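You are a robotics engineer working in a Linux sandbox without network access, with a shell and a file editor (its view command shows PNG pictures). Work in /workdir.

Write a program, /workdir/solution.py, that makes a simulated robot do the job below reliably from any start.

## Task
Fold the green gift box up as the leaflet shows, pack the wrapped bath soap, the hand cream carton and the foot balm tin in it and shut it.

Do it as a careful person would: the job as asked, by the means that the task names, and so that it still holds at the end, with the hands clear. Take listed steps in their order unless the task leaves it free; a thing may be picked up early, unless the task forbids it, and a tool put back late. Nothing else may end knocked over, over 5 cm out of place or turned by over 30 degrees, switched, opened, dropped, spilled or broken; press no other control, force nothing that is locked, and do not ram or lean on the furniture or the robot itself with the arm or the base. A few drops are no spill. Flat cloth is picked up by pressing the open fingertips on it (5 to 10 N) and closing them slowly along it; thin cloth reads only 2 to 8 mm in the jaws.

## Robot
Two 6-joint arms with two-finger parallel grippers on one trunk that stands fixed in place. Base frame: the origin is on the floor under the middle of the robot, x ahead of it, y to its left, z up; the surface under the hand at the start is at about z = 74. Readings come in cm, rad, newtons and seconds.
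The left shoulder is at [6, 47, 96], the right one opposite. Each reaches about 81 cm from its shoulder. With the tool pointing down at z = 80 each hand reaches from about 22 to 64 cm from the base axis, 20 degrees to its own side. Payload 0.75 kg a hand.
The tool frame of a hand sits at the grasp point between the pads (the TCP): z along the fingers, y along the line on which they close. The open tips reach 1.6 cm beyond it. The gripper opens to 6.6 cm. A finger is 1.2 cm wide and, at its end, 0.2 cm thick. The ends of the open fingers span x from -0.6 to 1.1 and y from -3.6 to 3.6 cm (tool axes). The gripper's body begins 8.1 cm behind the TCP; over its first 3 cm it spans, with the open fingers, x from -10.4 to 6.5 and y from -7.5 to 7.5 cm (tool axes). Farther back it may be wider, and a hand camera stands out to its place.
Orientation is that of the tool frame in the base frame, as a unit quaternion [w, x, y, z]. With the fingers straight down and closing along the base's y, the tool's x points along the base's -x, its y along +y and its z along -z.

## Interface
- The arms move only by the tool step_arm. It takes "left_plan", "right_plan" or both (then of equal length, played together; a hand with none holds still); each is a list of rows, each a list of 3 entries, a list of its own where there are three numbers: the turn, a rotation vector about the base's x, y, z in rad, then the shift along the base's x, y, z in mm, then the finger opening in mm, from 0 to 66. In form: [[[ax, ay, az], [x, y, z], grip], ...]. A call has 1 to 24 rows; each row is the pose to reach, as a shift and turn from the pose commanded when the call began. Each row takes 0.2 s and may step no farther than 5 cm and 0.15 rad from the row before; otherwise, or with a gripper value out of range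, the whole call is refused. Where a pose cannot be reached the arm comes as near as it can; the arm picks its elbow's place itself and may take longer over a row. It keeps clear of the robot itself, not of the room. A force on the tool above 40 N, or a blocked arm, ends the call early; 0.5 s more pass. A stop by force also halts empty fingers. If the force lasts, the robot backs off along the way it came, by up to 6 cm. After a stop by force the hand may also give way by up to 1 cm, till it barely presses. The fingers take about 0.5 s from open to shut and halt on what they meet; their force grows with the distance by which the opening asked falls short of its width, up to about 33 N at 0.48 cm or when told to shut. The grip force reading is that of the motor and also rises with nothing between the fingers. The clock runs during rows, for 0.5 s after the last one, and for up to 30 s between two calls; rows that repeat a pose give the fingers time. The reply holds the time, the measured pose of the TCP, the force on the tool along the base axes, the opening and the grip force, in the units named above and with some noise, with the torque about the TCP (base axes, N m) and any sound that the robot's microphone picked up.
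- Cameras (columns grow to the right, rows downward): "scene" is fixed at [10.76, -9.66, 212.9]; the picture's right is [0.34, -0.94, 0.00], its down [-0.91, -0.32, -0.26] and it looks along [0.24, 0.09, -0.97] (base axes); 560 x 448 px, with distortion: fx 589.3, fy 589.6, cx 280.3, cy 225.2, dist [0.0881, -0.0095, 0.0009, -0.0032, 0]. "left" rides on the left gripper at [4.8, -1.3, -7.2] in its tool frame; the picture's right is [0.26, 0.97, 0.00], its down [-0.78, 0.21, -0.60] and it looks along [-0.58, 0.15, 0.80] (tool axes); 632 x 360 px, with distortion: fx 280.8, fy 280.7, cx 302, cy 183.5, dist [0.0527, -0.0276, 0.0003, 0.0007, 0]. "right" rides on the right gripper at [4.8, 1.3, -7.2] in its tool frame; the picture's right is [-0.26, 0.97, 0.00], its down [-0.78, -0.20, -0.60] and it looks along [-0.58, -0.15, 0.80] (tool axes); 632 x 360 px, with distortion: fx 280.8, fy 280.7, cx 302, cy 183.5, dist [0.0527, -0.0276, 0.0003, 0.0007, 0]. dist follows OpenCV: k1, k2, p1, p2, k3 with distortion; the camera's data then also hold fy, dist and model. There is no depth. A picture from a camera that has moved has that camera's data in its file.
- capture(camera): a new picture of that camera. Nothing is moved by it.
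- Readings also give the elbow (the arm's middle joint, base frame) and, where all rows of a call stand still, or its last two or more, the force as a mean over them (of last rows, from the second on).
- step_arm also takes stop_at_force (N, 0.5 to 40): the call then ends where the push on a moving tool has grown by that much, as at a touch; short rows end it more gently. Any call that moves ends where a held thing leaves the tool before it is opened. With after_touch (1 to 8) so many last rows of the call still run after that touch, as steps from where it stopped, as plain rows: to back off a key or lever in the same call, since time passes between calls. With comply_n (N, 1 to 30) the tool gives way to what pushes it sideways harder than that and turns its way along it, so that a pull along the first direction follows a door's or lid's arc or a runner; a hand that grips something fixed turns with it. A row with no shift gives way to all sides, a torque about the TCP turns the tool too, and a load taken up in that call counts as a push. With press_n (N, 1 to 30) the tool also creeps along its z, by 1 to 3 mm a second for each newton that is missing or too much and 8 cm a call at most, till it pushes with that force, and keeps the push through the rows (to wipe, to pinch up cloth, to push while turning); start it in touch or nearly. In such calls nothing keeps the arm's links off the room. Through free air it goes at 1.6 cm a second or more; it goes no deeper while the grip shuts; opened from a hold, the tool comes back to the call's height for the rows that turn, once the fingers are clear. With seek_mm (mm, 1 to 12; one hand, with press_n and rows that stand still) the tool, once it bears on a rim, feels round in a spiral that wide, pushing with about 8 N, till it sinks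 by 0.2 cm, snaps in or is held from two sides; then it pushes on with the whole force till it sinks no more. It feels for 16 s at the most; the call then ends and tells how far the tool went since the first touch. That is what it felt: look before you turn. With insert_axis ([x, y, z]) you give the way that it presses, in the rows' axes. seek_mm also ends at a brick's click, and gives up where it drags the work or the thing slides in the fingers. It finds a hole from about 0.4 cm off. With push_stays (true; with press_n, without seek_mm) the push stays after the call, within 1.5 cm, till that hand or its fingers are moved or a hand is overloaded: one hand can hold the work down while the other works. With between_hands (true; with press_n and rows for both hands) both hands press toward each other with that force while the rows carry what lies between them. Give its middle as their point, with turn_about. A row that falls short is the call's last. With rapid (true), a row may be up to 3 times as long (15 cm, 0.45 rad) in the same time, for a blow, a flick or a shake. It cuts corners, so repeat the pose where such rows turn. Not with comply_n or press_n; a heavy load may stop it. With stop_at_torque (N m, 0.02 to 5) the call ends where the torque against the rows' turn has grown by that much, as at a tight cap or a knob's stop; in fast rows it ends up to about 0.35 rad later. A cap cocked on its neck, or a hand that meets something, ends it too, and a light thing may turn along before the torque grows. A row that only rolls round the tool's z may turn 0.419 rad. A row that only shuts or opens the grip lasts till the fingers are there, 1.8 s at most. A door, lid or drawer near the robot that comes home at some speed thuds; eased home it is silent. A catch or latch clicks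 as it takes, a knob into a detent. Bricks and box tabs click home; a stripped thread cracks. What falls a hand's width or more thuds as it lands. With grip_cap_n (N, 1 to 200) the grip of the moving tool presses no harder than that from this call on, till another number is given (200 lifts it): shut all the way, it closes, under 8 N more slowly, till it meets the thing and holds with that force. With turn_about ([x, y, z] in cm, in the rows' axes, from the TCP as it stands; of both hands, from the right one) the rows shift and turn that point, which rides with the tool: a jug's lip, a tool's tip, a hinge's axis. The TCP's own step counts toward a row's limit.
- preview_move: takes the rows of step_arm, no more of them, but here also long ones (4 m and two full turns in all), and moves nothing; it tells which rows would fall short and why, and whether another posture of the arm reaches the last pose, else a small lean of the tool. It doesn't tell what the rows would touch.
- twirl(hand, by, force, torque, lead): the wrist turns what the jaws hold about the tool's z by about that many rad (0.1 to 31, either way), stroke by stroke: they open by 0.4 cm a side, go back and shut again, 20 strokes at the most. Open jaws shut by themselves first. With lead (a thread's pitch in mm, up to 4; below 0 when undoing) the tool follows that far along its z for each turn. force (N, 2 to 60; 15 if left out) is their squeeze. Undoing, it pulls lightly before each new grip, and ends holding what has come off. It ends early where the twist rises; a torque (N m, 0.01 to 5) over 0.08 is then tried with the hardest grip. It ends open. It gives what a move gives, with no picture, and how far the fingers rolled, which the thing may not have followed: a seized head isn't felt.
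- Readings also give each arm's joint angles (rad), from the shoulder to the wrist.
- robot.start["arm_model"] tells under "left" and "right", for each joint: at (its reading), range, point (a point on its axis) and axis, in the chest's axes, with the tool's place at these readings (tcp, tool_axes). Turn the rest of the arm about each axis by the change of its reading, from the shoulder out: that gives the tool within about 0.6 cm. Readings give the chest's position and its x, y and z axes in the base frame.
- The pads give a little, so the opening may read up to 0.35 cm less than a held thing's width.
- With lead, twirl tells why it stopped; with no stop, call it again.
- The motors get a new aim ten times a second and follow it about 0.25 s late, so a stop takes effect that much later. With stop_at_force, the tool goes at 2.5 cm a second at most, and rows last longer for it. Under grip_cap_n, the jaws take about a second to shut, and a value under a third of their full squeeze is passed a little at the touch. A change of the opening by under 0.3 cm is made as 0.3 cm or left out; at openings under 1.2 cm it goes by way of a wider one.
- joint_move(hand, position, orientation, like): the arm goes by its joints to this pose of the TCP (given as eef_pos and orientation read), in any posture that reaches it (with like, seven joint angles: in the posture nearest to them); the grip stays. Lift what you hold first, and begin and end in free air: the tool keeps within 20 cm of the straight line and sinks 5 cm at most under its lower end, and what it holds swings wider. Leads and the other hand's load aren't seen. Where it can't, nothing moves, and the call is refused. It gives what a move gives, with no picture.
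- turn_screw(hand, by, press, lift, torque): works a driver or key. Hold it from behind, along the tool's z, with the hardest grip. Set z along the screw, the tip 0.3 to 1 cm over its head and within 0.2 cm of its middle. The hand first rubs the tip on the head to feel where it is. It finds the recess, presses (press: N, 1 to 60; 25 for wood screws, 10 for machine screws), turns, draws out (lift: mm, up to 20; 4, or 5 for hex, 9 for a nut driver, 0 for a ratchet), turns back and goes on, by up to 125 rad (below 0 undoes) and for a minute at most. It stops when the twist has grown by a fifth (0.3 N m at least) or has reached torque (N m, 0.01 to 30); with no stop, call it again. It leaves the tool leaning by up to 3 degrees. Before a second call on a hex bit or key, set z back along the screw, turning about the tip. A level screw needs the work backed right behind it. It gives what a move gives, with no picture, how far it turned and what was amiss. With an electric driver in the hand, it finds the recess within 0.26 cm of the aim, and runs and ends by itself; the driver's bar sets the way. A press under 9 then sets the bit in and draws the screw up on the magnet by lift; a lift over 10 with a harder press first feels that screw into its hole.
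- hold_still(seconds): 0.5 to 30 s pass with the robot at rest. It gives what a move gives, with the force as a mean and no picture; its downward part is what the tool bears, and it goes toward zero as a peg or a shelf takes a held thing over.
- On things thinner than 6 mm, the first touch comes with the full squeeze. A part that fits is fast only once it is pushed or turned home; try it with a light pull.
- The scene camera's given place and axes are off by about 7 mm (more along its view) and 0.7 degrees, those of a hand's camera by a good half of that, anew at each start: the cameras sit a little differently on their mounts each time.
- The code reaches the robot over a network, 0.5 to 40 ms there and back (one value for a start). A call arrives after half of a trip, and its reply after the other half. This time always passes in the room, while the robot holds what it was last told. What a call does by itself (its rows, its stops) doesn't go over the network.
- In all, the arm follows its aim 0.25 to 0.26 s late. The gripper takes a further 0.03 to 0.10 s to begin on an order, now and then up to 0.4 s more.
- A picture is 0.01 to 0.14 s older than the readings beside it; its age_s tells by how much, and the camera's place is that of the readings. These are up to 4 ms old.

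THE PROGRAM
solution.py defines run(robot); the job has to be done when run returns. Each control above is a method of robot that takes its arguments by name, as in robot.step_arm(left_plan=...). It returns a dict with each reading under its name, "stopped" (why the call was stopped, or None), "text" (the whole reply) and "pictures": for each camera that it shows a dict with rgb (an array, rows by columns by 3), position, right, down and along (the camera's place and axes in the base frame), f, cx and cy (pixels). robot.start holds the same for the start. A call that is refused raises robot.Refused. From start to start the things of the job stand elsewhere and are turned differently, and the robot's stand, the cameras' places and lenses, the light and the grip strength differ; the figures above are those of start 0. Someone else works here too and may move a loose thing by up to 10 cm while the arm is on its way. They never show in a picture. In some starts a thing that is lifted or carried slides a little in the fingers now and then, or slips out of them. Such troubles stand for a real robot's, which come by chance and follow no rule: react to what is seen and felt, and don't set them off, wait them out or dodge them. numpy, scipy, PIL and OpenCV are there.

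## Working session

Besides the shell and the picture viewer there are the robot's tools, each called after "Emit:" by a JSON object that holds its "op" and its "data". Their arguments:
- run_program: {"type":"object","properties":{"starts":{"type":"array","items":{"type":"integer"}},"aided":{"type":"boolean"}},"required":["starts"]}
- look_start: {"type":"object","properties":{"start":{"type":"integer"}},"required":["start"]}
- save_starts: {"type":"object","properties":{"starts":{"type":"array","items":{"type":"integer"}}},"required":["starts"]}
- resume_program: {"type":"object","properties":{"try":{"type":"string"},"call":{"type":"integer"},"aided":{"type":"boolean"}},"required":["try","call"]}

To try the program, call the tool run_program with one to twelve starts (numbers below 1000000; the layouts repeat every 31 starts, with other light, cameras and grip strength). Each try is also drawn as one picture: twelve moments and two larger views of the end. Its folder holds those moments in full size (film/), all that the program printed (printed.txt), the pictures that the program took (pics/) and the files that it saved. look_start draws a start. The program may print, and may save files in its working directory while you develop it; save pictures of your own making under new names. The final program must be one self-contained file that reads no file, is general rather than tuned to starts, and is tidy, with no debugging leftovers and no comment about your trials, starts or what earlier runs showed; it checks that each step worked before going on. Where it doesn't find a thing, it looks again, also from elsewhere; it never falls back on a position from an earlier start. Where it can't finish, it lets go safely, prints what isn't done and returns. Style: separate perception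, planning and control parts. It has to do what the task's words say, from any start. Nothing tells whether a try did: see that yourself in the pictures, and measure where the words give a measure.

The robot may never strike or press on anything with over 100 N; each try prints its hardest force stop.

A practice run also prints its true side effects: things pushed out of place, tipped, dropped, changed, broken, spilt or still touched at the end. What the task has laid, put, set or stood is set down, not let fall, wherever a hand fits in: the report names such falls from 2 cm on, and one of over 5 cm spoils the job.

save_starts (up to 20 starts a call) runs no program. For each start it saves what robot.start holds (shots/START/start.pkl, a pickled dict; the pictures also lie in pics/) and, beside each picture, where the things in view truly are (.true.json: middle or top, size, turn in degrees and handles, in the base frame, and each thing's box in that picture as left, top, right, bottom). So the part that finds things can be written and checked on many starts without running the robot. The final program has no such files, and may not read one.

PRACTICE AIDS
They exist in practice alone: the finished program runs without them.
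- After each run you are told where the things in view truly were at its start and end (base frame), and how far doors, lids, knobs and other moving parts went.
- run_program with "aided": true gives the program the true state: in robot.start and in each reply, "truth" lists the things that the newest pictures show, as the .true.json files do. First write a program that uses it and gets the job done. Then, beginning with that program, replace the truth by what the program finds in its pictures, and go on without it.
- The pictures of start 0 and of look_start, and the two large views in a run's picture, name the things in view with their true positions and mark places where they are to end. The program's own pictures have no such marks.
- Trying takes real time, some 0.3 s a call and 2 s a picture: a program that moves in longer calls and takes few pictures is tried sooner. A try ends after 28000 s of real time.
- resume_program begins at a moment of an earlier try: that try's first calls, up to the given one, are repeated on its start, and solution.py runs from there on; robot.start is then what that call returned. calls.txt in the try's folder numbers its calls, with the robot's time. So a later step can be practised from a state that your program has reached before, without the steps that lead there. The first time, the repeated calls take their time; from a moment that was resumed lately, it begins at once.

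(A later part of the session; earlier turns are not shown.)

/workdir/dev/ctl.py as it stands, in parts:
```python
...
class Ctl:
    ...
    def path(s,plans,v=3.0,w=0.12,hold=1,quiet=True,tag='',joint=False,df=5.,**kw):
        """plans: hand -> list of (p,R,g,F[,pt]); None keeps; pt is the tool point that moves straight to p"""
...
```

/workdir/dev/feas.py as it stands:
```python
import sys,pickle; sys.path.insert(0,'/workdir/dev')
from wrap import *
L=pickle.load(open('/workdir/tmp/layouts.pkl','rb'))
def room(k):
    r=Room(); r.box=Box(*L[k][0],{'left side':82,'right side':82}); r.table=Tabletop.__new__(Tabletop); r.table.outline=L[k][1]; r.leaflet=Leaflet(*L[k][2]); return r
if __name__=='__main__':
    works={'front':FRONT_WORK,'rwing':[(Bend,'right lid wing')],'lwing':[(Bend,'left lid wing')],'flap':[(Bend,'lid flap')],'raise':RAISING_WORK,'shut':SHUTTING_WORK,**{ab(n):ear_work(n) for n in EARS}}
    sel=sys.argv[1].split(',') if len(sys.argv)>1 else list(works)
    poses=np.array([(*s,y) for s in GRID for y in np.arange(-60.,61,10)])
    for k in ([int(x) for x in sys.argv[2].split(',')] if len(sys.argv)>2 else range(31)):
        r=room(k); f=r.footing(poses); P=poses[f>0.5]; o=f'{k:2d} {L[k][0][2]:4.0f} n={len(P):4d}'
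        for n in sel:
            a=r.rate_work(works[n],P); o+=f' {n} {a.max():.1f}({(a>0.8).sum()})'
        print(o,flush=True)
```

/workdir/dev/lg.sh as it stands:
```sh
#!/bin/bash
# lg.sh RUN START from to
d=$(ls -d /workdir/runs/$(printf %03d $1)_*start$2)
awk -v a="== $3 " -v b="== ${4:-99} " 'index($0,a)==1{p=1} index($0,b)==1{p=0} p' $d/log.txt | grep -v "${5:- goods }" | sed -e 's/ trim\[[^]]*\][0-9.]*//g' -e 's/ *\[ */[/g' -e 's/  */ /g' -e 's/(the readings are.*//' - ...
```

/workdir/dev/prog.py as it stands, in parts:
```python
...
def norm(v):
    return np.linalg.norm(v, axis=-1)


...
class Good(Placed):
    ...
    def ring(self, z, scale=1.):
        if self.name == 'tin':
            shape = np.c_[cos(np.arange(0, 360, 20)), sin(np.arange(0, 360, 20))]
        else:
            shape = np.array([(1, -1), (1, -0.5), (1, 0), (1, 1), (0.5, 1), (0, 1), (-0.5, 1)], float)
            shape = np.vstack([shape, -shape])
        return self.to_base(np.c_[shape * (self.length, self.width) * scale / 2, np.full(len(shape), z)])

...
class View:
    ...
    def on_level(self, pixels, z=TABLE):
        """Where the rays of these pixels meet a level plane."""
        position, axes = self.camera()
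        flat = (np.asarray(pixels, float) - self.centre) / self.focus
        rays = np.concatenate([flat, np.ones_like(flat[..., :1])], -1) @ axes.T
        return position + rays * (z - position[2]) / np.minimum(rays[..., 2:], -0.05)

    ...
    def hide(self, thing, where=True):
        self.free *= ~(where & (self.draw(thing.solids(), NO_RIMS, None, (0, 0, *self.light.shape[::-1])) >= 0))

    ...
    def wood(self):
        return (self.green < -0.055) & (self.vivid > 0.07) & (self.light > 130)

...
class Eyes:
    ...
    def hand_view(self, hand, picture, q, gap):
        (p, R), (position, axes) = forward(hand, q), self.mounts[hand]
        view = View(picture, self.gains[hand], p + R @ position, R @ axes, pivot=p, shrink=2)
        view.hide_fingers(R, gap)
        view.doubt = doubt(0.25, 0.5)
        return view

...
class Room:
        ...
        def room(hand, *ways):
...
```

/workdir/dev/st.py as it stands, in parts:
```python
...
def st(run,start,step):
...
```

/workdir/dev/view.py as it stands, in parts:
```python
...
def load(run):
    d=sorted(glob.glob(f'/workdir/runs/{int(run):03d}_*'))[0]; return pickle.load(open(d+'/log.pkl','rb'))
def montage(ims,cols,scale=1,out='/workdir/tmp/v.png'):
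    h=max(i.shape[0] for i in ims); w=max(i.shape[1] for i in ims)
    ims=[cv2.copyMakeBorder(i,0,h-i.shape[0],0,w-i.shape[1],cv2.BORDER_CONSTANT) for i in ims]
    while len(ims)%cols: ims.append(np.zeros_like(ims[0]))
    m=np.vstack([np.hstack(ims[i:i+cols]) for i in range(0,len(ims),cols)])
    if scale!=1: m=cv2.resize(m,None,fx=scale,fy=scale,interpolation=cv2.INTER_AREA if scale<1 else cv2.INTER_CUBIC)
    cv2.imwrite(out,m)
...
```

```bash
cd /workdir; ls runs/109_start366 runs/109_start366/film; cat dev/v2.py
```

```text
runs/109_start366:
calls.txt
film
film.png
log.txt
log2.pkl
marks.pkl
pics
printed.txt
solution.py

runs/109_start366/film:
00_0s.png
01_50s.png
02_112s.png
03_155s.png
04_229s.png
05_317s.png
06_381s.png
07_413s.png
08_466s.png
09_486s.png
10_502s.png
11_506s.png
import sys,pickle,glob,cv2,numpy as np; sys.path.insert(0,'/workdir/dev')
from view import montage,bright
def load(run):
    r=str(run).split('_'); d=[x for x in sorted(glob.glob(f'/workdir/runs/{int(r[0]):03d}_*')) if len(r)<2 or x.endswith('start'+r[1])][0]
    L=pickle.load(open(d+'/log2.pkl','rb'))
    for e in L: e['pic']['rgb']=cv2.imdecode(e['pic']['rgb'],1)
    return L
if __name__=='__main__':
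    L=load(sys.argv[1]); sel=eval(sys.argv[2]); cols=int(sys.argv[3]) if len(sys.argv)>3 else 3; sc=float(sys.argv[4]) if len(sys.argv)>4 else 0.7
    ims=[]
    for e in L:
        if e['n'] not in sel: continue
        im=e['pic']['rgb'][:,:,::-1]
        if e['cam']!='scene': im=im[::-1,::-1]
        else: im=im[60:420]
        im=bright(im.copy()); cv2.putText(im,f"#{e['n']} {e['cam']} {e['tag']}",(4,18),0,0.6,(0,255,255),2); ims.append(im)
    montage(ims,cols,sc)
```

```bash
cd /workdir; python3 dev/v2.py 109_366 "[236,238,251,252,253,254,255,263,270,272]" 3 0.8; sed -n '236,256p' runs/109_start366/calls.txt | cut -c1-150
```

```text
236 438.6 s capture
237 441.8 s step_arm
238 441.8 s capture
239 443.2 s step_arm
240 444.1 s step_arm
241 445.1 s step_arm
242 446.0 s step_arm
243 447.3 s step_arm
244 449.6 s step_arm
245 450.8 s step_arm
246 454.9 s step_arm
247 455.8 s step_arm
248 457.5 s step_arm
249 459.0 s step_arm
250 460.1 s step_arm
251 461.9 s step_arm
252 461.9 s capture
253 465.9 s step_arm
254 465.9 s capture
255 465.9 s capture
256 467.9 s step_arm
```

View /workdir/tmp/v.png

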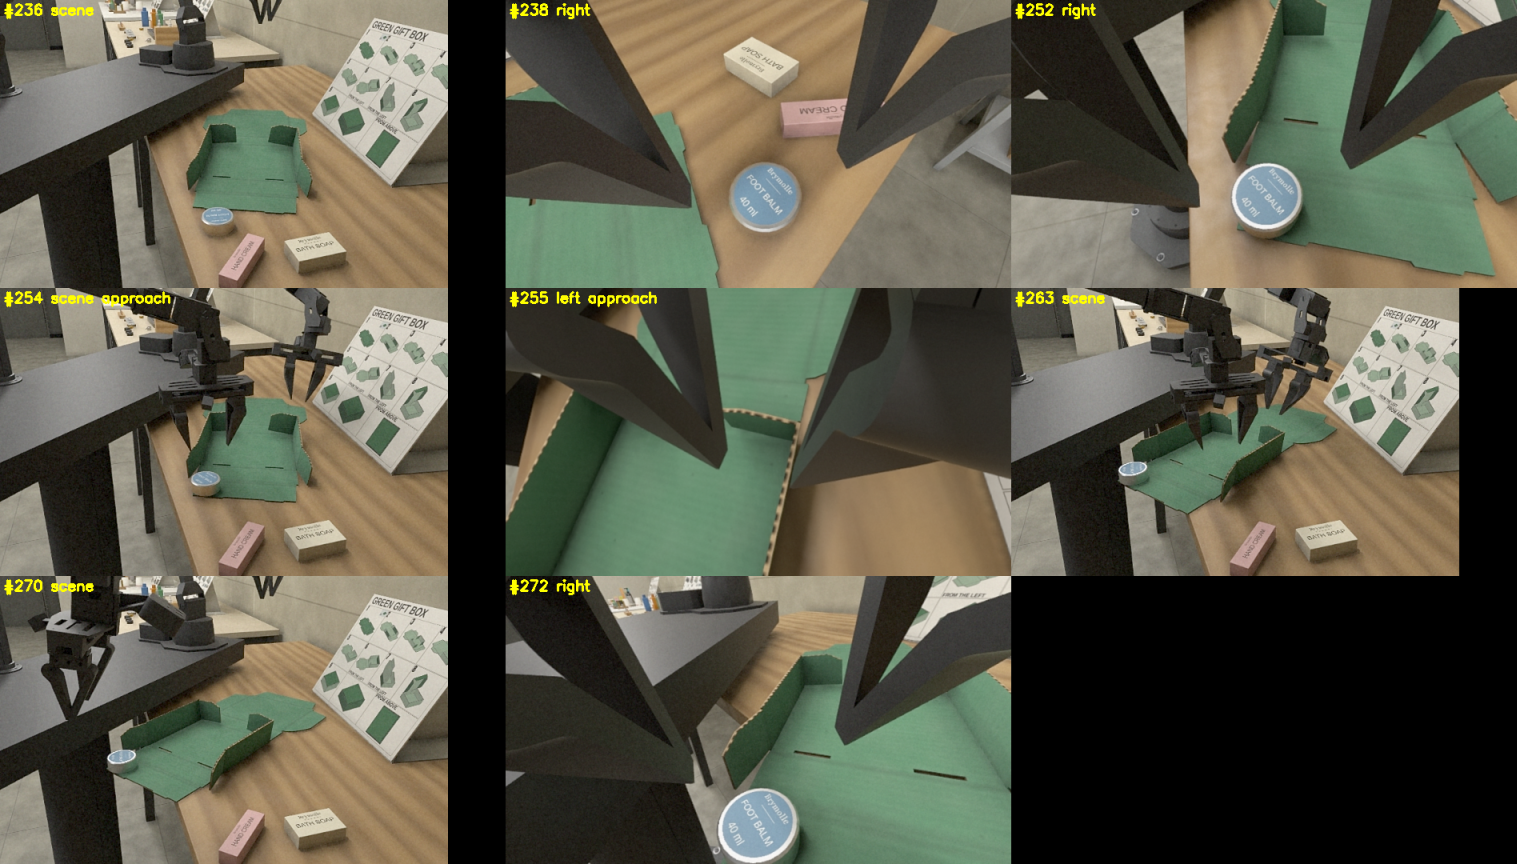

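```bash
cd /workdir; cat dev/st.py; cat dev/feas2.py; grep -n "class Tabletop" -A42 src/c_see.py
```

```text
"""load the checkpointed state of a run: st(run,start,step) -> job-like"""
import sys,pickle,glob; sys.path.insert(0,'/workdir/dev')
from wrap import *
def st(run,start,step):
    d=glob.glob(f'/workdir/runs/{run:03d}_*start{start}')[0]
    marks=pickle.load(open(d+'/marks.pkl','rb'))
    job=Dev.__new__(Dev); job.hands=Hands.__new__(Hands)
    if step>20:
        e=[e for e in pickle.load(open(d+'/log2.pkl','rb')) if e['n']==step][0]
        s=pickle.loads(e['state']); s[1].box=e.get('box',s[1].box); job.eyes,job.room,job.hands.arms=s; job.truth=e['truth']
        job.__dict__.update(pickle.loads(marks[max(k for k,v in marks.items() if v[0]<=step)][1])[4])
    else:
        job.eyes,job.room,job.hands.arms,job.truth,extra=pickle.loads(marks[step][1]); job.__dict__.update(extra)
    return job
"""plays the whole sequence of stations with ideal moves"""
import sys,pickle; sys.path.insert(0,'/workdir/dev')
from feas import *
class F(Job):
    def __init__(s,k):
        s.room=room(k); s.room.box=Box(*L[k][0]); s.cramped=False; s.o=f'{k:2d} {s.box.pose.round()}'
    def park(s,*a): pass
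    def clear_goods(s,a): pass
    def move_box(s,plan,poses): s.room.box=s.box.moved(poses[-1]); s.o+=f' {type(plan).__name__[0]}>{poses[-1].round().astype(int)}'.replace('  ',' ')
    def do(s,tag,works,fold):
        s.make_ready(works); e=s.room.rate_work(works[0],s.box.pose[None])[0]
        if e<1: s.o+=f' {tag}:{e:.1f}'
        s.room.box=s.box.folded(fold)
    def bend(s,name,later):
        if s.box.angles[name]<60: s.do(ab(name),[[(Bend,name)],*later],{name:82 if 'side' in name else 88})
    def fold_ear(s,name,later,least): s.do(ab(name),[ear_work(name),*later],{name:89})
    def fold_front(s,later): s.do('front',[FRONT_WORK,*later],LATCHED)
    def raise_lid(s,later): s.do('raise',[RAISING_WORK,*later],{'back wall':22})
    def shut(s): s.do('shut',[SHUTTING_WORK],{})
for k in ([int(x) for x in sys.argv[1].split(',')] if len(sys.argv)>1 else range(31)):
    j=F(k); t=time.time()
    try:
        for i,(w,f) in enumerate(list(j.steps(None))):
            if 2<=i<=12 or i==17: f()
    except Trouble as e: j.o+=f' FAIL {w}: {e}'
    print(j.o,f'{time.time()-t:.0f}s',flush=True)
321:class Tabletop:
322-    """The part of the table that the scene camera sees, as a convex outline."""
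323-
324-    def __init__(self, view):
325-        top = cv2.morphologyEx((view.wood() | (view.green > 0.08)).astype(np.uint8), cv2.MORPH_OPEN, np.ones((5, 5)))
326-        wood = view.wood() & (top > 0)
327-        corners = [view.on_level(np.argwhere(wood & (filled(view, outline) > 0))[:, ::-1])
328-                   for outline in blobs(top, 3) if cv2.contourArea(outline) > 2500]
329-        corners = np.vstack([c for c in corners if len(c) and np.median(c[:, 0]) > 20])[:, :2]
330-        self.outline = cv2.convexHull(corners.astype(np.float32))[:, 0].astype(float)
331-
332-    def inside(self, points):
333-        """How far within the edge points are."""
334-        along = np.roll(self.outline, -1, 0) - self.outline
335-        inward = along[:, ::-1] * (-1, 1) / norm(along)[:, None]
336-        return (points[..., :2] @ inward.T - (self.outline * inward).sum(1)).min(-1)
337-
338-
339-def pale(view):
340-    """Pixels that are as light as paper, judged by the table's wood."""
341-    paper = 1.2 * np.median(view.light[view.wood()]) if view.wood().any() else 400
342-    return (view.light > paper) & (np.abs(view.green + 0.015) < 0.04) & (view.yellow < 0.115)
343-
344-
345-def find_leaflet(views):
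346-    """The pose in which the sheet best covers paper and its margin does not, or None."""
347-    def patch(across, heights):
348-        return np.array([(z * Leaflet.SLOPE - (z == 0) * 1.2, y, z) for y in across for z in heights])
349-
350-    sheet = patch(np.linspace(-20, 20, 13), (1, 2.5, 8, 14, 20, 25))
351-    margin = np.vstack([patch(np.linspace(-20, 20, 21), (0,)), patch((-22.2, 22.2), np.linspace(1, 25, 12))])
352-    points, shares = np.vstack([sheet, margin]), np.r_[[1 / len(sheet)] * len(sheet), [-1 / len(margin)] * len(margin)]
353-    papers = [cv2.morphologyEx(pale(v).astype(np.float32), cv2.MORPH_CLOSE, np.ones((9, 9))) for v in views]
354-    best, reach = np.array([68., 8., 0.]), np.array([32., 52., 60.])
355-    for step, blur in ((2.5, 4), (1., 2), (0.4, 1)):
356-        axes = [np.arange(-r, r + 0.01, s) + b for b, r, s in zip(best, reach, (step, step, 3 * step))]
357-        poses = np.stack(np.meshgrid(*axes), -1).reshape(-1, 3).astype(np.float32)
358-        spots = points @ np.swapaxes(turn(UP, poses[:, 2]), 1, 2) + np.c_[poses[:, :2], [TABLE] * len(poses)][:, None]
359-        score = 0
360-        for view, paper in zip(views, papers):
361-            evidence = cv2.GaussianBlur((paper - view.wood()) * view.free, (0, 0), blur)
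362-            score += cv2.remap(evidence, view.project(spots).astype(np.float32), None, cv2.INTER_LINEAR) @ shares
363-        best, reach = poses[score.argmax()], 2 * np.array([step, step, 3 * step])
```

```bash
cd /workdir; dev/lg.sh 109 365 1 5 xxxx | grep -v "bend\|plan Bend" | head -50; echo; dev/lg.sh 109 349 13 99 xxxx | head -60
```

```text
== 1 #0 measure the box and the goods[2s] 
 #1 calibrate[28.3 16.6 19.6] e[0.1 2. -1.7] w0.019
 #29 calibrate[28.3 16.7 19.6] e[0.1 2.1 -1.7] w0.019
 #30 goods soap[23. -14.9 114.8]e[-0.6 4.5 -1.2] z75.1 t0 tin[39.2 -22.1 177. ]e[-0.2 0.4 0. ] z75.1 t0 carton[46.2 -8.4 30.2]e[-0.3 0.4 -1.8] z75.1 t
 offsets[0.3 0.5 -0.8 -0.3 2.2 -1.7][0.7 0. 0.1 -0.5 -0.9 1.5] leaflet[52. 28.9 12. ] box e[-0.4 0.1 0.2]
== 2 #31 raise the first side[47s] 
 move Drag ('right', 1, 90, 35)[27.8 14.7 21.4] ->[41. -16. 21.4]
 #32 goods soap[23.1 -14.9 113.4]e[-0.5 4.5 -2.6] z75.1 t0 tin[39.2 -22.1 177. ]e[-0.2 0.4 0. ] z75.1 t0 carton:-
 #34 goods soap:-
 #41 goods soap:-
 #44 goods soap:-
 #47 goods soap[24.5 -18.8 114.9]e[0. 0.6 -0.1] z75.1 t0
 #49 goods soap:-
 #50 goods soap:-
 #53 goods soap:-
 #56 goods soap[24.5 -18.9 115.5]e[0. 0.5 0.5] z75.1 t0
 #58 goods soap:-
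 #59 goods soap[22.9 -15.7 121.1]e[-1.6 3.7 6.1] z75.1 t0
 #61 goods soap:-
 #70 goods soap:-
 #73 goods soap[32.7 -18.5 103.8]e[-0.2 0.7 1.8] z75.1 t0
 #75 goods soap[32.6 -18.6 102.3]e[-0.3 0.6 0.3] z75.1 t0
 #85 goods soap:-
 #88 goods soap[32.4 -18.4 105.2]e[-0.2 0.7 1.2] z75.1 t0
 #90 goods soap[32.4 -18.5 103.5]e[-0.2 0.6 -0.5] z75.1 t0
 #104 goods soap[47.6 -25.9 0.8]e[0.2 0.5 0.8] z75.1 t0
 #107 goods tin[39.2 -22.3 68.5]e[-0.2 0.2 -0. ] z75.1 t0
 #123 goods tin[60. -5.6 116.8]e[-0.1 0.6 -0. ] z75.1 t0
 #125 goods carton[46.3 -8.3 33.1]e[-0.2 0.5 1.1] z75.1 t0
 #141 goods carton[35.9 -25.8 0.3]e[0.1 0.3 0.3] z75.1 t0
 #144 approach r[27.8 14.6 21.2] e[-0.4 0. -0. ] w0.001
 #152 move_box r[38.3 -8.7 21.4] e[-0.3 0.2 0.4] w0.005
 move Drag ('right', 1, 0, 0)[38.3 -8.7 21.4] ->[41. -16. 21.4]
 #154 goods soap:- tin[59.7 -6.2 177. ]e[-0.4 0. 0. ] z75.1 t0 carton:-
 #156 goods soap[49.2 -28.4 18. ]e[0.3 0.5 -0. ] z75.1 t0
 #158 goods soap[49.1 -28.4 18.1]e[0.2 0.5 0.1] z75.1 t0
 #171 goods soap[47.6 -25.9 0.1]e[0.1 0.5 0.1] z75.4 t0
 #173 goods carton[37.8 -31.5 12.2]e[0.1 0.4 0.2] z75.1 t0
 #175 goods carton[37.8 -31.5 12.6]e[0.1 0.4 0.6] z75.1 t0
 #188 goods carton[36.2 -25.7 0.1]e[0.1 0.4 0.1] z75.4 t0
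 #191 approach r[38. -8. 21.4] e[-0.5 0.5 0.3] w0.016
 #199 move_box r[40.1 -13.8 20.7] e[-0.4 0.6 0.3] w0.015
 #200 goods soap:- tin[59.7 -6.2 156.8]e[-0.4 0. -0. ] z75.1 t0 carton:-
 #202 goods tin[60.3 -5.5 90. ]e[0.2 0.7 -0. ] z75.1 t0
 #218 goods tin[52.1 -17.4 71.3]e[0.4 0.5 -0. ] z75.4 t0
 #221 approach r[40.1 -13.8 20.9] e[-0.4 0.6 0.3] rs=-0/0 rbe=0/0 rfe=-2/0 w0.008
 !240['stopped in row 9 (right hand): force at 40 N 
Trying again: a move was stopped: stopped in row 9 (right hand): force at 40 N 
 #244 persist[38.2 -15.5 22.8] e[-0.3 0.4 0.4] rs=9/8 rbe=0/0 rfe=-2/0 w0.013
 #245 goods soap[48.6 -33.2 186.9]e[0.3 1. -1.1] z75.3 t5 tin[49.6 -17.9 177. ]e[0. 1.2 0. ] z75.5 t3 carton[36.5 -32.8 2.7]e[-0.2 1. 1.7] z75.4 t0

== 13 #657 pack the soap[577s] bw=23 fw=90 iw=94 lbe=88 lfe=90 llw=90 ls=89 lf=69 rbe=88 rfe=90 rlw=90 rs=89 wt=86
 #659 goods soap:-
 #661 goods soap[52.9 -37. 8.4]e[0.8 0.8 8.4] z75.1 t0
 #663 goods soap[53. -37.9 179.3]e[0.9 -0.1 -0.7] z75.1 t0
 #672 put r[40.6 2.3 19.8] e[0.5 0.4 -0.1] w0.128
 #685 goods soap[44.1 0.4 108.8]e[0.5 -0. -0.2] z75.4 t0
== 14 #685 pack the carton[591s] bw=23 fw=90 iw=94 lbe=88 lfe=90 llw=90 ls=89 lf=69 rbe=88 rfe=90 rlw=90 rs=89 wt=86
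 #687 pack[40.7 2.3 20.1] e[0.6 0.4 0.2] w0.002
 #688 goods carton[27.4 -36.1 -1.3]e[0.5 0. -1.3] z75.1 t0 soap[44.4 -0.5 109.6]e[0.8 -0.9 0.6] z75.4 t0
 #690 goods carton[27.7 -35.9 179.4]e[0.8 0.2 -0.6] z75.1 t0
 #700 put r[40.7 2.3 20. ] e[0.6 0.4 0.1] w0.001
 #711 goods carton[36.7 1.1 110.4]e[0.3 0.3 -0.6] z75.4 t0
== 15 #711 pack the tin[603s] bw=23 fw=90 iw=94 lbe=88 lfe=90 llw=90 ls=89 lf=69 rbe=88 rfe=90 rlw=90 rs=89 wt=86
 #713 pack[40.8 2.3 20.2] e[0.7 0.4 0.3] w0.002
 #714 goods tin[41.2 -38. 21.4]e[0.4 -0.2 0. ] z75.1 t0 soap[44.4 -0.4 109. ]e[0.8 -0.8 -0. ] z75.4 t0 carton[37.1 0.1 110.7]e[0.7 -0.7 -0.3] z75.4 t0
 #716 goods tin:-
 #717 goods tin[41.2 -38. 21.4]e[0.4 -0.2 0. ] z75.1 t0
 #719 goods tin:-
 #720 goods tin:-
 #723 goods tin[41.7 -37.6 106. ]e[0.9 0.2 -0. ] z75.1 t0
 #725 goods tin:-
 #726 goods tin:-
 #729 goods tin[41.7 -37.6 10.9]e[0.9 0.2 0. ] z75.1 t0
 #731 goods tin:-
 #732 goods tin:-
 #735 goods tin[41.7 -37.7 105.9]e[0.9 0.1 -0. ] z75.1 t0
 #737 goods tin:-
 #738 goods tin:-
 #741 goods tin[41.9 -37.7 58.3]e[1.1 0.1 0. ] z75.1 t0
 #743 goods tin:-
FAILED Trouble('the tin could not be moved')
travel err[0.4 0.6 0.8][-0. 0. -0.1]
#743[621s] bw=23 fw=90 iw=94 lbe=88 lfe=90 llw=90 ls=89 lf=69 rbe=88 rfe=90 rlw=90 rs=89 wt=86
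```

```bash
cd /workdir; python3 dev/v2.py 109_349 "[714,716,719,723,725]" 3 0.8; cp tmp/v.png tmp/v1.png;  python3 dev/v2.py 109_365 "[30,32,34,41,44,47,49,61,70,75,154,200]" 3 0.8; grep -n "def good_masks" -B2 -A75 src/c_see.py
```

```text
365-
366-
367:def good_masks(view, name):
368-    """The pixels of a good's colour; and the same with the glare beside them, if there is any."""
369-    if name == 'tin':
370-        mask = (view.yellow < -0.035) & (view.green > 0.015) & (view.light > 120)
371-    elif name == 'carton':
372-        mask = (view.green < -0.015 - np.maximum(view.vivid, 0.015)) & (view.vivid < 0.045) & (view.light > 170)
373-    else:
374-        mask = pale(view) & (view.yellow > 0.03)
375-    mask = binary_opening(mask & (view.free > 0), np.ones((2, 2)))
376-    glare = (view.light > GLARE) & (view.vivid < 0.03) & (view.free > 0)
377-    grown = binary_propagation(mask, mask=mask | glare)
378-    return [mask, grown] if grown.sum() > 1.1 * mask.sum() else [mask]
379-
380-
381-def find_good(view, name, allowed):
382-    """A good's pose from its colour and outline, or None; `allowed(point)` limits where."""
383-    closing = max(3, int(0.9 * view.focus[0] / (view.position[2] - TABLE)))
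384-    found = []
385-    for outline in (outline for mask in good_masks(view, name) for outline in blobs(mask, closing)[:8]):
386-        top = view.on_level(outline[:, 0], TABLE + GOOD_HEIGHT)[:, :2].astype(np.float32)
387-        middle, (a, b), yaw = cv2.minAreaRect(top)
388-        good = Good(name, *middle, yaw if a > b else yaw + 90)
389-        if not 0.35 < a * b / good.length / good.width < 3 or not allowed(good.origin):
390-            continue
391-        patch = filled(view, outline)
392-        around = (cv2.dilate(patch, np.ones((4 * closing + 1,) * 2)) - patch) * view.free * (view.light > 100)
393-        if (around * (view.wood() | (view.green > 0.05))).sum() < 0.3 * around.sum():
394-            continue
395-        evidence = (2 * patch - 1, np.maximum(patch, (view.vivid > 0.07) | (name == 'tin')) * view.free)
396-        match = Match(view, evidence, good, 25)
397-        good = fit_pose([match], good, 3, 1e-7 if name == 'tin' else 30, (3, 3, 2, 2, 1, 1))
398-        found.append((wrong_share([match], good), good))
399-    share, good = min(found, key=lambda f: f[0], default=(1, None))
400-    return good if share < 0.2 else None
401-
402-
403-class Eyes:
404-    """What is known of the cameras; turns their pictures into views."""
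405-
406-    def __init__(self, pictures):
407-        self.scene = camera_pose(pictures['scene'])
408-        self.mounts, self.gains = dict(MOUNTS), dict.fromkeys(pictures, np.ones(3))
409-        for camera, picture in pictures.items():
410-            self.balance(camera, [picture])
411-
412-    def balance(self, camera, pictures):
413-        gains = colour_gains(pictures)
414-        if gains is not None:
415-            self.gains[camera] = gains
416-
417-    def scene_view(self, picture):
418-        return View(picture, self.gains['scene'], *self.scene)
419-
420-    def hand_view(self, hand, picture, q, gap):
421-        (p, R), (position, axes) = forward(hand, q), self.mounts[hand]
422-        view = View(picture, self.gains[hand], p + R @ position, R @ axes, pivot=p, shrink=2)
423-        view.hide_fingers(R, gap)
424-        view.doubt = doubt(0.25, 0.5)
425-        return view
426-
427-    def calibrate(self, shots, scene, blank, leaflet):
428-        """From pictures of the flat blank, find the cameras' places; returns the blank and the joints' errors.
429-
430-        Each shot is a hand, its joint readings and its picture, taken with open fingers.
431-        """
432-        for hand in HANDS:
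433-            pictures = [picture for taker, _, picture in shots if taker == hand]
434-            self.balance(hand, pictures)
435-            self.mounts[hand] = find_mount(hand, pictures, 66)
436-        offsets = dict.fromkeys(HANDS, np.zeros(6))
437-        for _ in range(3):
438-            sightings = []
439-            for hand, q, picture in shots:
440-                view = self.hand_view(hand, picture, q + offsets[hand], 66)
441-                view.hide(leaflet)
442-                sighting = sight_tool(view, forward(hand, q + offsets[hand])[1], blank)
```

View /workdir/tmp/v1.png

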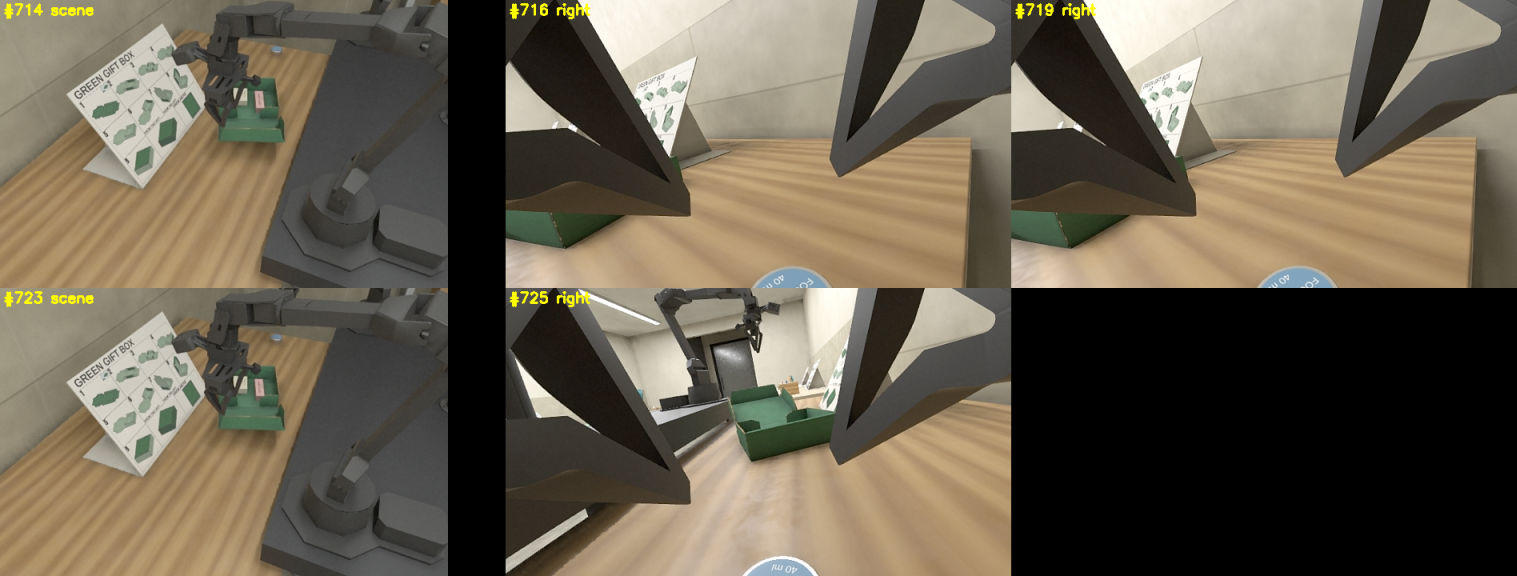

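View /workdir/tmp/v.png

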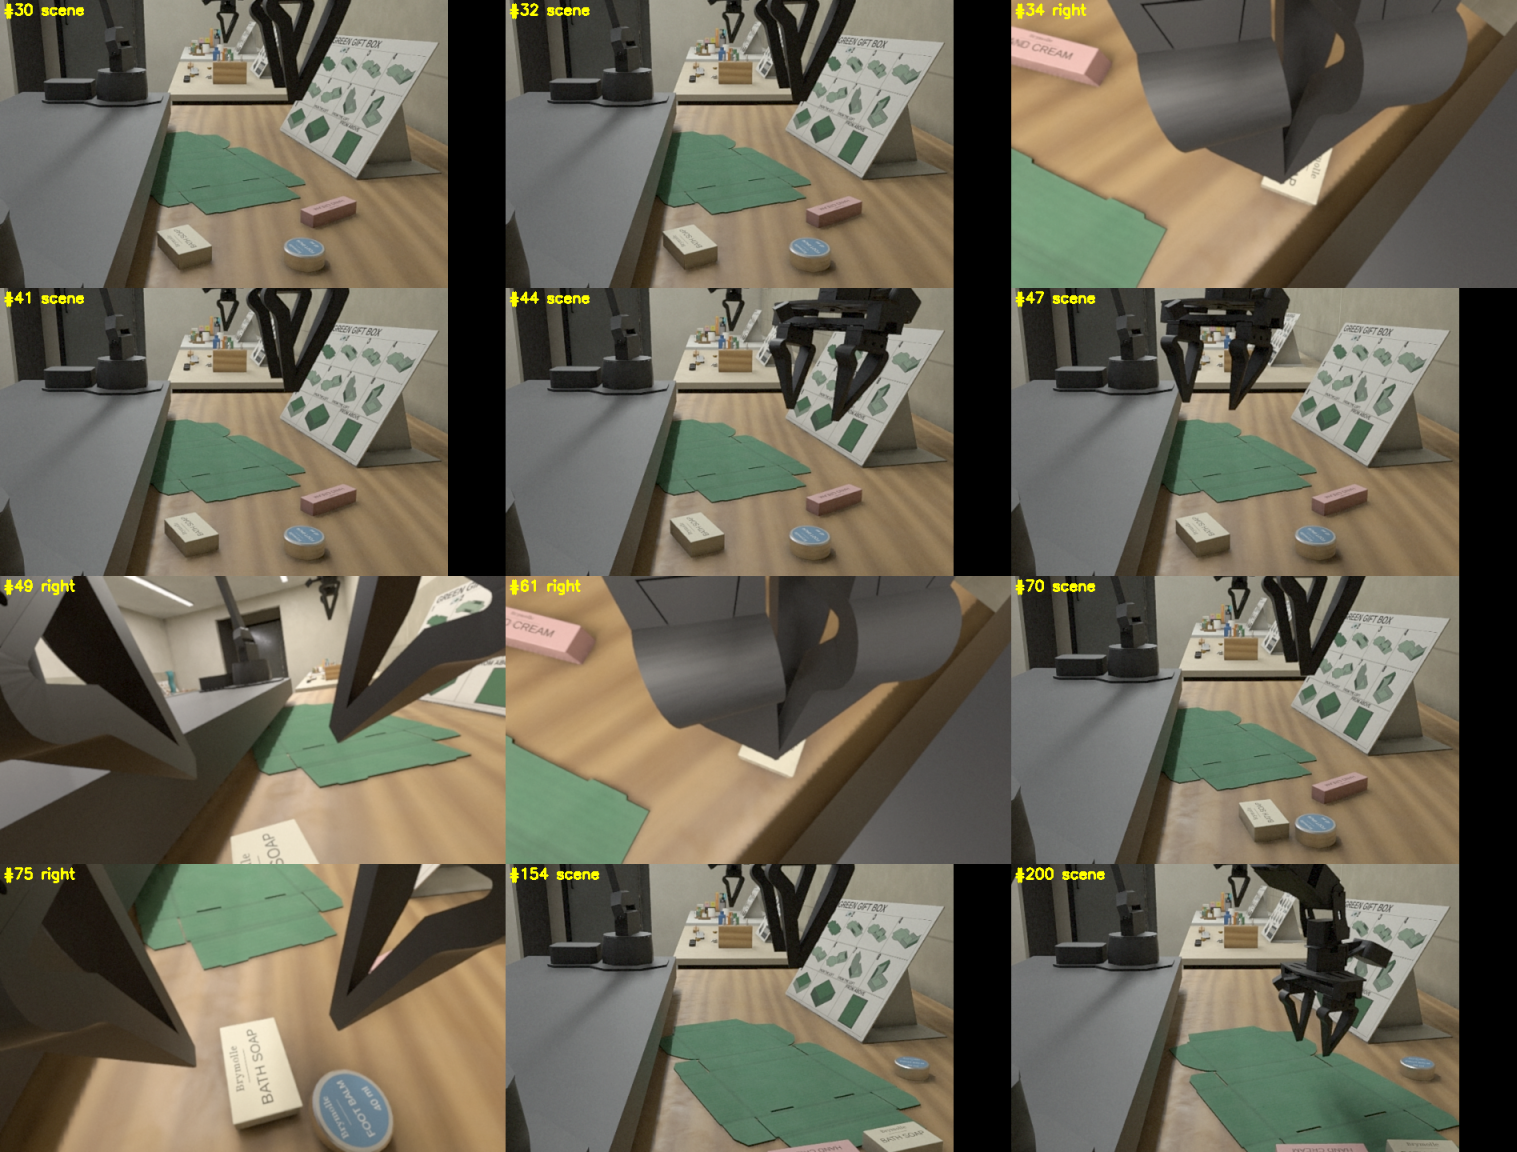

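```bash
cd /workdir; cat dev/gv.py; sed -n 1,110p src/c_see.py; ls -d runs/*start* | awk -F_ '{print $1}' | uniq -c | awk '$1>4' | tail -8
```

```text
"""views of a logged run"""
import sys; sys.path.insert(0,'/workdir/dev')
from st import *
def views(run,start,ns):
    d=glob.glob(f'/workdir/runs/{run:03d}_*start{start}')[0]
    for e in pickle.load(open(d+'/log2.pkl','rb')):
        if ns is None or e['n'] in ns:
            eyes,room,arms=pickle.loads(e['state']); p=dict(e['pic']); p['rgb']=cv2.imdecode(p['rgb'],1); c=e['cam']
            if c=='scene': v=eyes.scene_view(p)
            else: a=arms[c]; v=eyes.hand_view(c,p,a.q+a.offsets,a.gap)
            if room.leaflet: v.hide(room.leaflet)
            yield e,room,v
# ---------------------------------------------------------------- perception

NO_RIMS = np.zeros((0, 4, 3))
GLARE = 560
CARD_COLOUR = np.array([0.283, 0.42, 0.297])
LEFT_MOUNT = (np.array([4.83, -1.28, -7.2]),
              np.array([[0.2563, -0.7757, -0.5768], [0.9666, 0.2057, 0.1528], [0.0002, -0.5967, 0.8025]]))
MOUNTS = {'left': LEFT_MOUNT,
          'right': (LEFT_MOUNT[0] * [1, -1, 1], LEFT_MOUNT[1] * np.outer([1, -1, 1], [-1, 1, 1]))}


def doubt(cm, deg):
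    """Standard deviations of a pose's shift and rotation vector."""
    return np.r_[[cm] * 3, [np.radians(deg)] * 3]


def camera_pose(picture):
    return np.array(picture['position']), np.c_[picture['right'], picture['down'], picture['along']]


def colour_gains(pictures):
    """Channel gains that give the card its known colour, or None if no card shows."""
    rgb = np.vstack([p['rgb'][::3, ::3].reshape(-1, 3) for p in pictures]).astype(float)
    card = rgb[(rgb[:, 1] - rgb[:, 0] > 0.085 * (rgb.sum(1) + 15)) & (rgb[:, 1] > 60)]
    if len(card) < 100:
        return None
    return CARD_COLOUR / np.median(card / card.sum(1, keepdims=True), axis=0)


class View:
    """An undistorted picture, the colours of its pixels and the camera that took it.

    `error` is a small move of the camera about `pivot` that a fit may find, and `doubt`
    says how large it is expected to be.  A hand camera's pivot is the tool's point.
    """

    def __init__(self, picture, gains, position, axes, pivot=None, shrink=1):
        K = np.array([[picture['f'], 0, picture['cx']], [0, picture['fy'], picture['cy']], [0, 0, 1.]])
        rgb = cv2.undistort(np.asarray(picture['rgb']), K, np.array(picture['dist'], float))
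        rgb = cv2.resize(rgb.astype(np.float32), None, fx=1 / shrink, fy=1 / shrink, interpolation=cv2.INTER_AREA)
        self.focus, self.centre = np.diag(K)[:2] / shrink, (K[:2, 2] + 0.5) / shrink - 0.5
        self.position, self.axes = position, axes
        self.pivot = position if pivot is None else pivot
        self.error, self.doubt = np.zeros(6), np.zeros(6)
        red, green, blue = np.moveaxis(cv2.GaussianBlur(rgb, (0, 0), 0.5) * np.float32(gains), -1, 0)
        self.light = red + green + blue + 15
        self.green = (green - red) / self.light
        self.yellow = (red + green - 2 * blue) / 2 / self.light
        self.vivid = 0.476 * self.green + 0.879 * self.yellow
        self.free = np.ones(self.light.shape, np.float32)

    def camera(self, error=None):
        error = self.error if error is None else error
        R = from_rotvec(error[3:])
        return self.pivot + error[:3] + R @ (self.position - self.pivot), R @ self.axes

    def project(self, points, error=None):
        position, axes = self.camera(error)
        local = (points - position) @ axes
        return local[..., :2] / np.maximum(local[..., 2:], 0.3) * self.focus + self.centre

    def on_level(self, pixels, z=TABLE):
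        """Where the rays of these pixels meet a level plane."""
        position, axes = self.camera()
        flat = (np.asarray(pixels, float) - self.centre) / self.focus
        rays = np.concatenate([flat, np.ones_like(flat[..., :1])], -1) @ axes.T
        return position + rays * (z - position[2]) / np.minimum(rays[..., 2:], -0.05)

    def hide_fingers(self, R, gap):
        """Leave out what the fingers cover, since they mirror the colours around them."""
        finger = np.array([(-0.3, -0.1, 1.7), (0.95, -0.1, 1.7), (0.95, 0.35, 1.7), (-0.3, 0.35, 1.7),
                           (-1.6, 0, -1.9), (1.6, 0, -1.4), (1.6, 1.6, -1.4), (-1.6, 2, -1.9),
                           (-3.2, 0, -5), (-3.2, 5, -5), (2.6, 4.5, -4.5), (2.2, 0, -4.5)])
        for side in (-1, 1):
            points = self.pivot + ((finger + Y * gap / 20) * (1, side, 1)) @ R.T
            cv2.fillConvexPoly(self.free, cv2.convexHull(self.project(points).astype(np.int32)), 0)

    def hide(self, thing, where=True):
        self.free *= ~(where & (self.draw(thing.solids(), NO_RIMS, None, (0, 0, *self.light.shape[::-1])) >= 0))

    def card_evidence(self):
        """Per pixel: +1 for green card to -1 for table or cut edge, and how much that counts."""
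        return (np.clip((self.green - 0.005) / 0.09, -1, 1),
                np.clip((self.vivid - 0.06) / 0.025, 0, 1) * np.clip(self.light / 30 - 2, 0, 1) * self.free)

    def wood(self):
        return (self.green < -0.055) & (self.vivid > 0.07) & (self.light > 130)

    def draw(self, solids, rims, error, window):
        """The picture these pieces would give within a window: +1 on them, -1 beside them."""
        fine, (x0, y0, x1, y1) = 3, window
        position, axes = self.camera(error)
        canvas = np.zeros(((y1 - y0) * fine, (x1 - x0) * fine), np.uint8)

        def pixels(local):
            spots = local[..., :2] / local[..., 2:] * self.focus + self.centre - (x0, y0)
            return np.round(((spots + 0.5) * fine - 0.5) * 8).astype(np.int32)

        for solid in solids:
            a = (solid - position) @ axes
            if a[..., 2].min() < 1:
                b = np.roll(a, 1, axis=1)
                cut = (a[..., 2] < 1) != (b[..., 2] < 1)
                share = (1 - a[cut][:, 2:]) / (b[cut] - a[cut])[:, 2:]
                a = np.vstack([a[a[..., 2] >= 1], a[cut] + share * (b[cut] - a[cut])])
            if a.size:
                cv2.fillConvexPoly(canvas, cv2.convexHull(pixels(a.reshape(-1, 3))), 255, shift=3)
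        local = (rims - position) @ axes
        cv2.fillPoly(canvas, list(pixels(local[local[..., 2].min(1) > 1])), 0, shift=3)
        return cv2.resize(canvas, (x1 - x0, y1 - y0), interpolation=cv2.INTER_AREA).astype(np.float32) / 127.5 - 1
      8 runs/099
      8 runs/103
     10 runs/109
```

```bash
cd /workdir; cat > dev/ttest.py <<'E'
import sys; sys.path.insert(0,'/workdir/dev')
from gv import *
from view import montage
ims=[]
for run,start in eval(sys.argv[1]):
    J=st(run,start,2); img=np.full((700,500,3),255,np.uint8)
    px=lambda p:np.c_[(np.asarray(p)[:,0]+5)*4,(85-np.asarray(p)[:,1])*4].astype(np.int32)
    d=glob.glob(f'/workdir/runs/{run:03d}_*start{start}')[0]; n=0
    for e in pickle.load(open(d+'/log2.pkl','rb')):
        if e['n']>31 or e['cam']=='scene': continue
        p=dict(e['pic']); p['rgb']=cv2.imdecode(p['rgb'],1); c=e['cam']; a=pickle.loads(e['state'])[2][c]
        v=J.eyes.hand_view(c,p,a.q+J.room.offsets[c],66); v.hide(J.room.leaflet)
        m=binary_opening(v.wood()&(v.free>0),np.ones((5,5)))
        P=v.on_level(np.argwhere(m)[:,::-1]); steep=norm((P-v.position)[:,:2])<1.7*(v.position[2]-TABLE)
        for pts,col in ((P[~steep],(200,200,255)),(P[steep],(0,160,0))):
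            q=px(pts); q=q[(q[:,0]>=0)&(q[:,0]<500)&(q[:,1]>=0)&(q[:,1]<700)]
            if col[0]: q=q[img[q[:,1],q[:,0],0]==255]
            img[q[:,1],q[:,0]]=col
    cv2.polylines(img,[px(J.room.table.outline)],True,(255,0,0),2)
    for g in J.room.goods.values(): cv2.polylines(img,[px(g.ring(0))],True,(0,0,0),2)
    for x in range(0,120,20): cv2.line(img,tuple(px([(x,85)])[0].tolist()),tuple(px([(x,-90)])[0].tolist()),(150,150,150))
    for y in range(-80,90,20): cv2.line(img,tuple(px([(-5,y)])[0].tolist()),tuple(px([(120,y)])[0].tolist()),(150,150,150) if y else (0,0,0))
    cv2.putText(img,f'{start} L{start%31}',(10,30),0,1,(0,0,0),2); ims.append(img)
montage(ims,5,0.6)
E
python3 dev/ttest.py "[(109,s) for s in (349,354,355,356,357,358,361,362,365,366)]"
```

```text
(no output)
```

View /workdir/tmp/v.png

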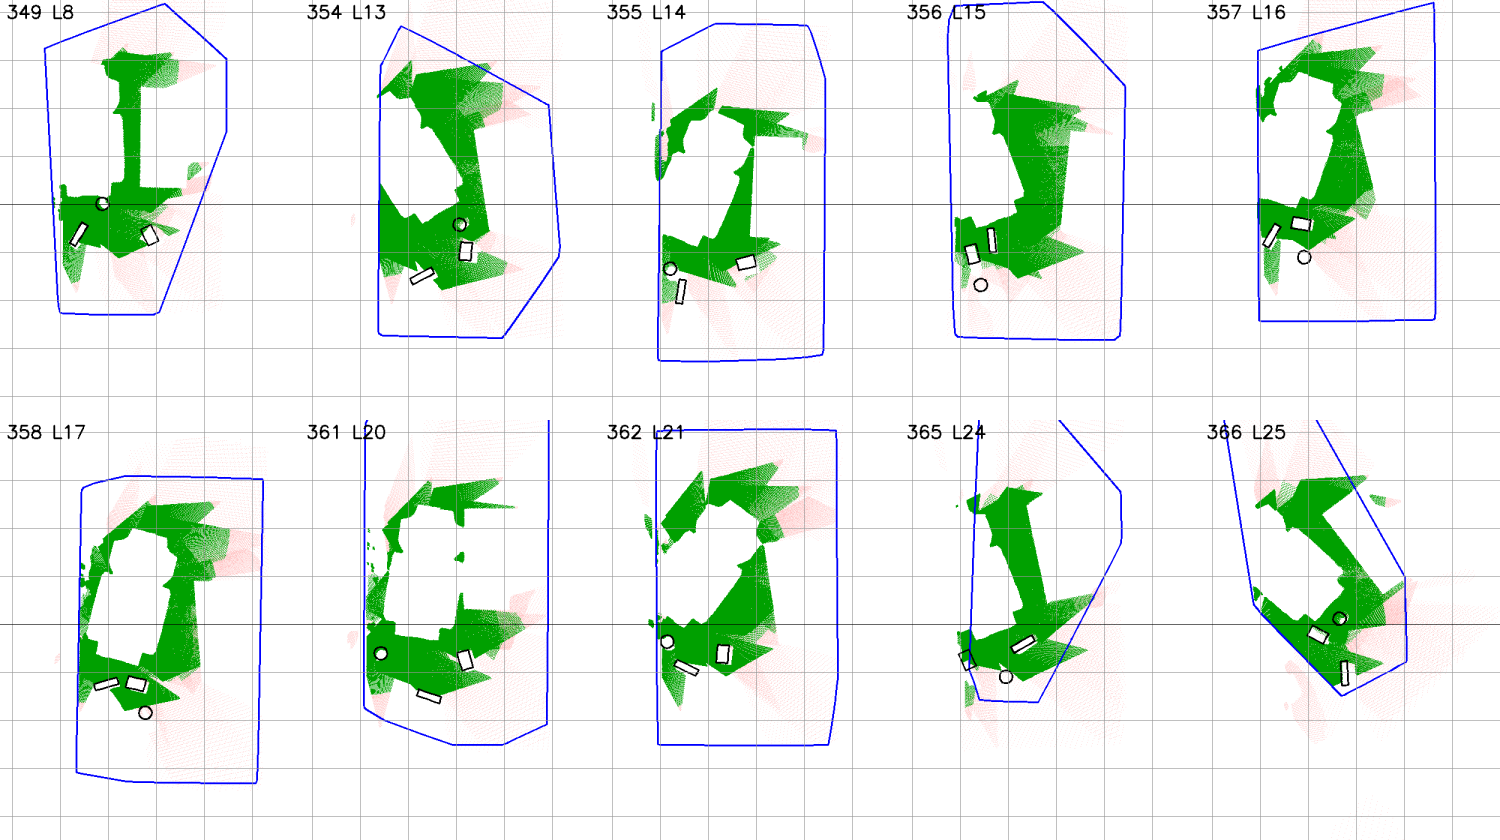

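```bash
cd /workdir; dev/lg.sh 109 362 2 99 | head -20; echo; dev/lg.sh 109 358 9 99 | head -50
```

```text
== 2 #31 raise the first side[44s] 
 plan Bend ('right side', 'left', 1, 0) 4.8 
 #35 approach l[34.4 19.2 -36.4] e[0.2 -0. 0.2] rs=-1/0 rbe=2/0 rfe=0/-0 w0.001
Trying again: the left hand cannot reach[42.8 12.7 77.4].
 #44 persist[34.4 19.2 -36.5] e[0.2 0. 0.1] rs=24/0 rbe=-0/0 rfe=3/0 w0.000
 plan Bend ('right side', 'left', 1, 0) 4.8 
 #48 approach l[34.4 19.2 -36.4] e[0.2 0. 0.2] rs=-1/0 rbe=2/0 rfe=0/0 w0.001
Trying again: the left hand cannot reach[42.5 12.9 77.5].
 #58 persist[34.3 19.3 -36.5] e[0.2 -0. 0.1] rs=25/0 rbe=-1/0 rfe=4/0 w0.000
 plan Bend ('right side', 'left', 1, 0) 4.8 
 #62 approach l[34.3 19.3 -36.4] e[0.2 -0. 0.2] rs=1/0 rbe=1/0 rfe=-1/0 w0.001
Trying again: the left hand cannot reach[42.6 12.7 77.4].
 #72 persist[34.3 19.3 -36.5] e[0.3 -0.1 0.1] rs=25/0 rbe=-0/0 rfe=3/-0 w0.000
 plan Bend ('right side', 'left', 1, 0) 4.7 
 #76 approach l[34.3 19.3 -36.4] e[0.3 -0.1 0.2] rs=-0/0 rbe=4/0 rfe=-0/-0 w0.001
Trying again: the left hand cannot reach[42.5 12.9 77.5].
 #87 persist[34.2 19.4 -36.6] e[0.3 -0.1 0.1] rs=25/0 rbe=-1/0 rfe=3/0 w0.000
 plan Bend ('right side', 'left', 1, 0) 4.7 
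 #91 approach l[34.2 19.4 -36.5] e[0.3 -0.1 0.1] rs=2/0 rbe=1/0 rfe=-1/0 w0.001
Trying again: the left hand cannot reach[42.5 12.8 77.5].

== 9 #319 fold the right lid wing[314s] fw=90 iw=91 lbe=88 lfe=90 ls=89 rbe=88 rfe=90 rs=89 wt=88
 plan Bend ('right lid wing', 'left', 1, 0) 5.0 
 #325 approach l[38.9 1.2 -8.5] e[0.4 -0.4 -0.9] rlw=4/0 w0.000
 #335 bend l[39.1 1.2 -9.4] e[0.3 -0.5 -0.9] rlw=11/11 w0.000
 #346 bend l[38.6 1.2 -7.9] e[0.3 -0.4 -1. ] rlw=21/28 w0.000
 #356 bend l[37.4 1.8 -8.2] e[0.4 -0.4 -1. ] rlw=47/50 w0.000
 #368 bend l[37.2 1.9 -8. ] e[0.4 -0.5 -0.7] rlw=79/82 w0.000
 !374['stopped in row 9 (left hand): force at 45 N 
Trying again: a move was stopped: stopped in row 9 (left hand): force at 45 N 
 #378 persist[36.7 1.8 -5.9] e[0.4 -0.4 -0.8] rlw=79/82 w0.000
 plan Bend ('right lid wing', 'left', 1, 0) 5.0 
 #382 approach l[36.8 1.8 -5.9] e[0.5 -0.4 -0.9] rlw=81/82 w0.000
 #392 bend l[36. 2. -6.1] e[0.5 -0.4 -0.7] rlw=90/92 w0.000
== 10 #392 fold the left lid wing[375s] fw=90 iw=91 lbe=88 lfe=90 ls=89 rbe=88 rfe=90 rlw=92 rs=89 wt=88
 plan Bend ('left lid wing', 'left', 1, -3) 1.2 
 #397 approach l[35.9 2. -6.3] e[0.4 -0.4 -0.9] llw=1/0 w0.000
 #408 bend l[36. 1.9 -6.7] e[0.4 -0.4 -1. ] llw=2/0 w0.000
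 #419 bend l[36.1 1.7 -6.9] e[0.4 -0.4 -0.9] llw=2/0 w0.000
 #430 bend l[36.5 1.4 -6.9] e[0.4 -0.5 -0.9] llw=1/0 w0.000
 #441 bend l[36.5 1.3 -7.1] e[0.4 -0.5 -0.8] llw=2/1 w0.000
 #452 bend l[36.7 1.2 -7.2] e[0.4 -0.5 -0.9] llw=2/0 w0.000
 #463 bend l[36.8 0.9 -7.3] e[0.3 -0.4 -1. ] llw=2/4 w0.000
 #474 bend l[37.1 0.6 -7.6] e[0.4 -0.5 -1. ] llw=3/10 w0.000
 #485 bend l[37.4 0.4 -7.9] e[0.4 -0.4 -1. ] llw=7/14 w0.000
 #496 bend l[37.5 0.3 -8. ] e[0.4 -0.4 -0.8] llw=1/2 w0.000
 #507 bend l[38.2 -0.2 -8.3] e[0.4 -0.5 -0.9] llw=29/33 w0.000
 #519 bend l[38.4 -0.5 -8.8] e[0.3 -0.5 -1. ] llw=82/82 w0.000
 #531 bend l[38.5 -0.6 -9.1] e[0.3 -0.5 -1. ] llw=91/92 w0.000
FAILED Trouble('the left lid wing does not stay up')
travel err[0.4 0.7 1.4][-0.1 0.1 -0.2]
#531[479s] fw=90 iw=92 lbe=88 lfe=90 llw=92 ls=89 rbe=88 rfe=90 rlw=91 rs=89 wt=88
```

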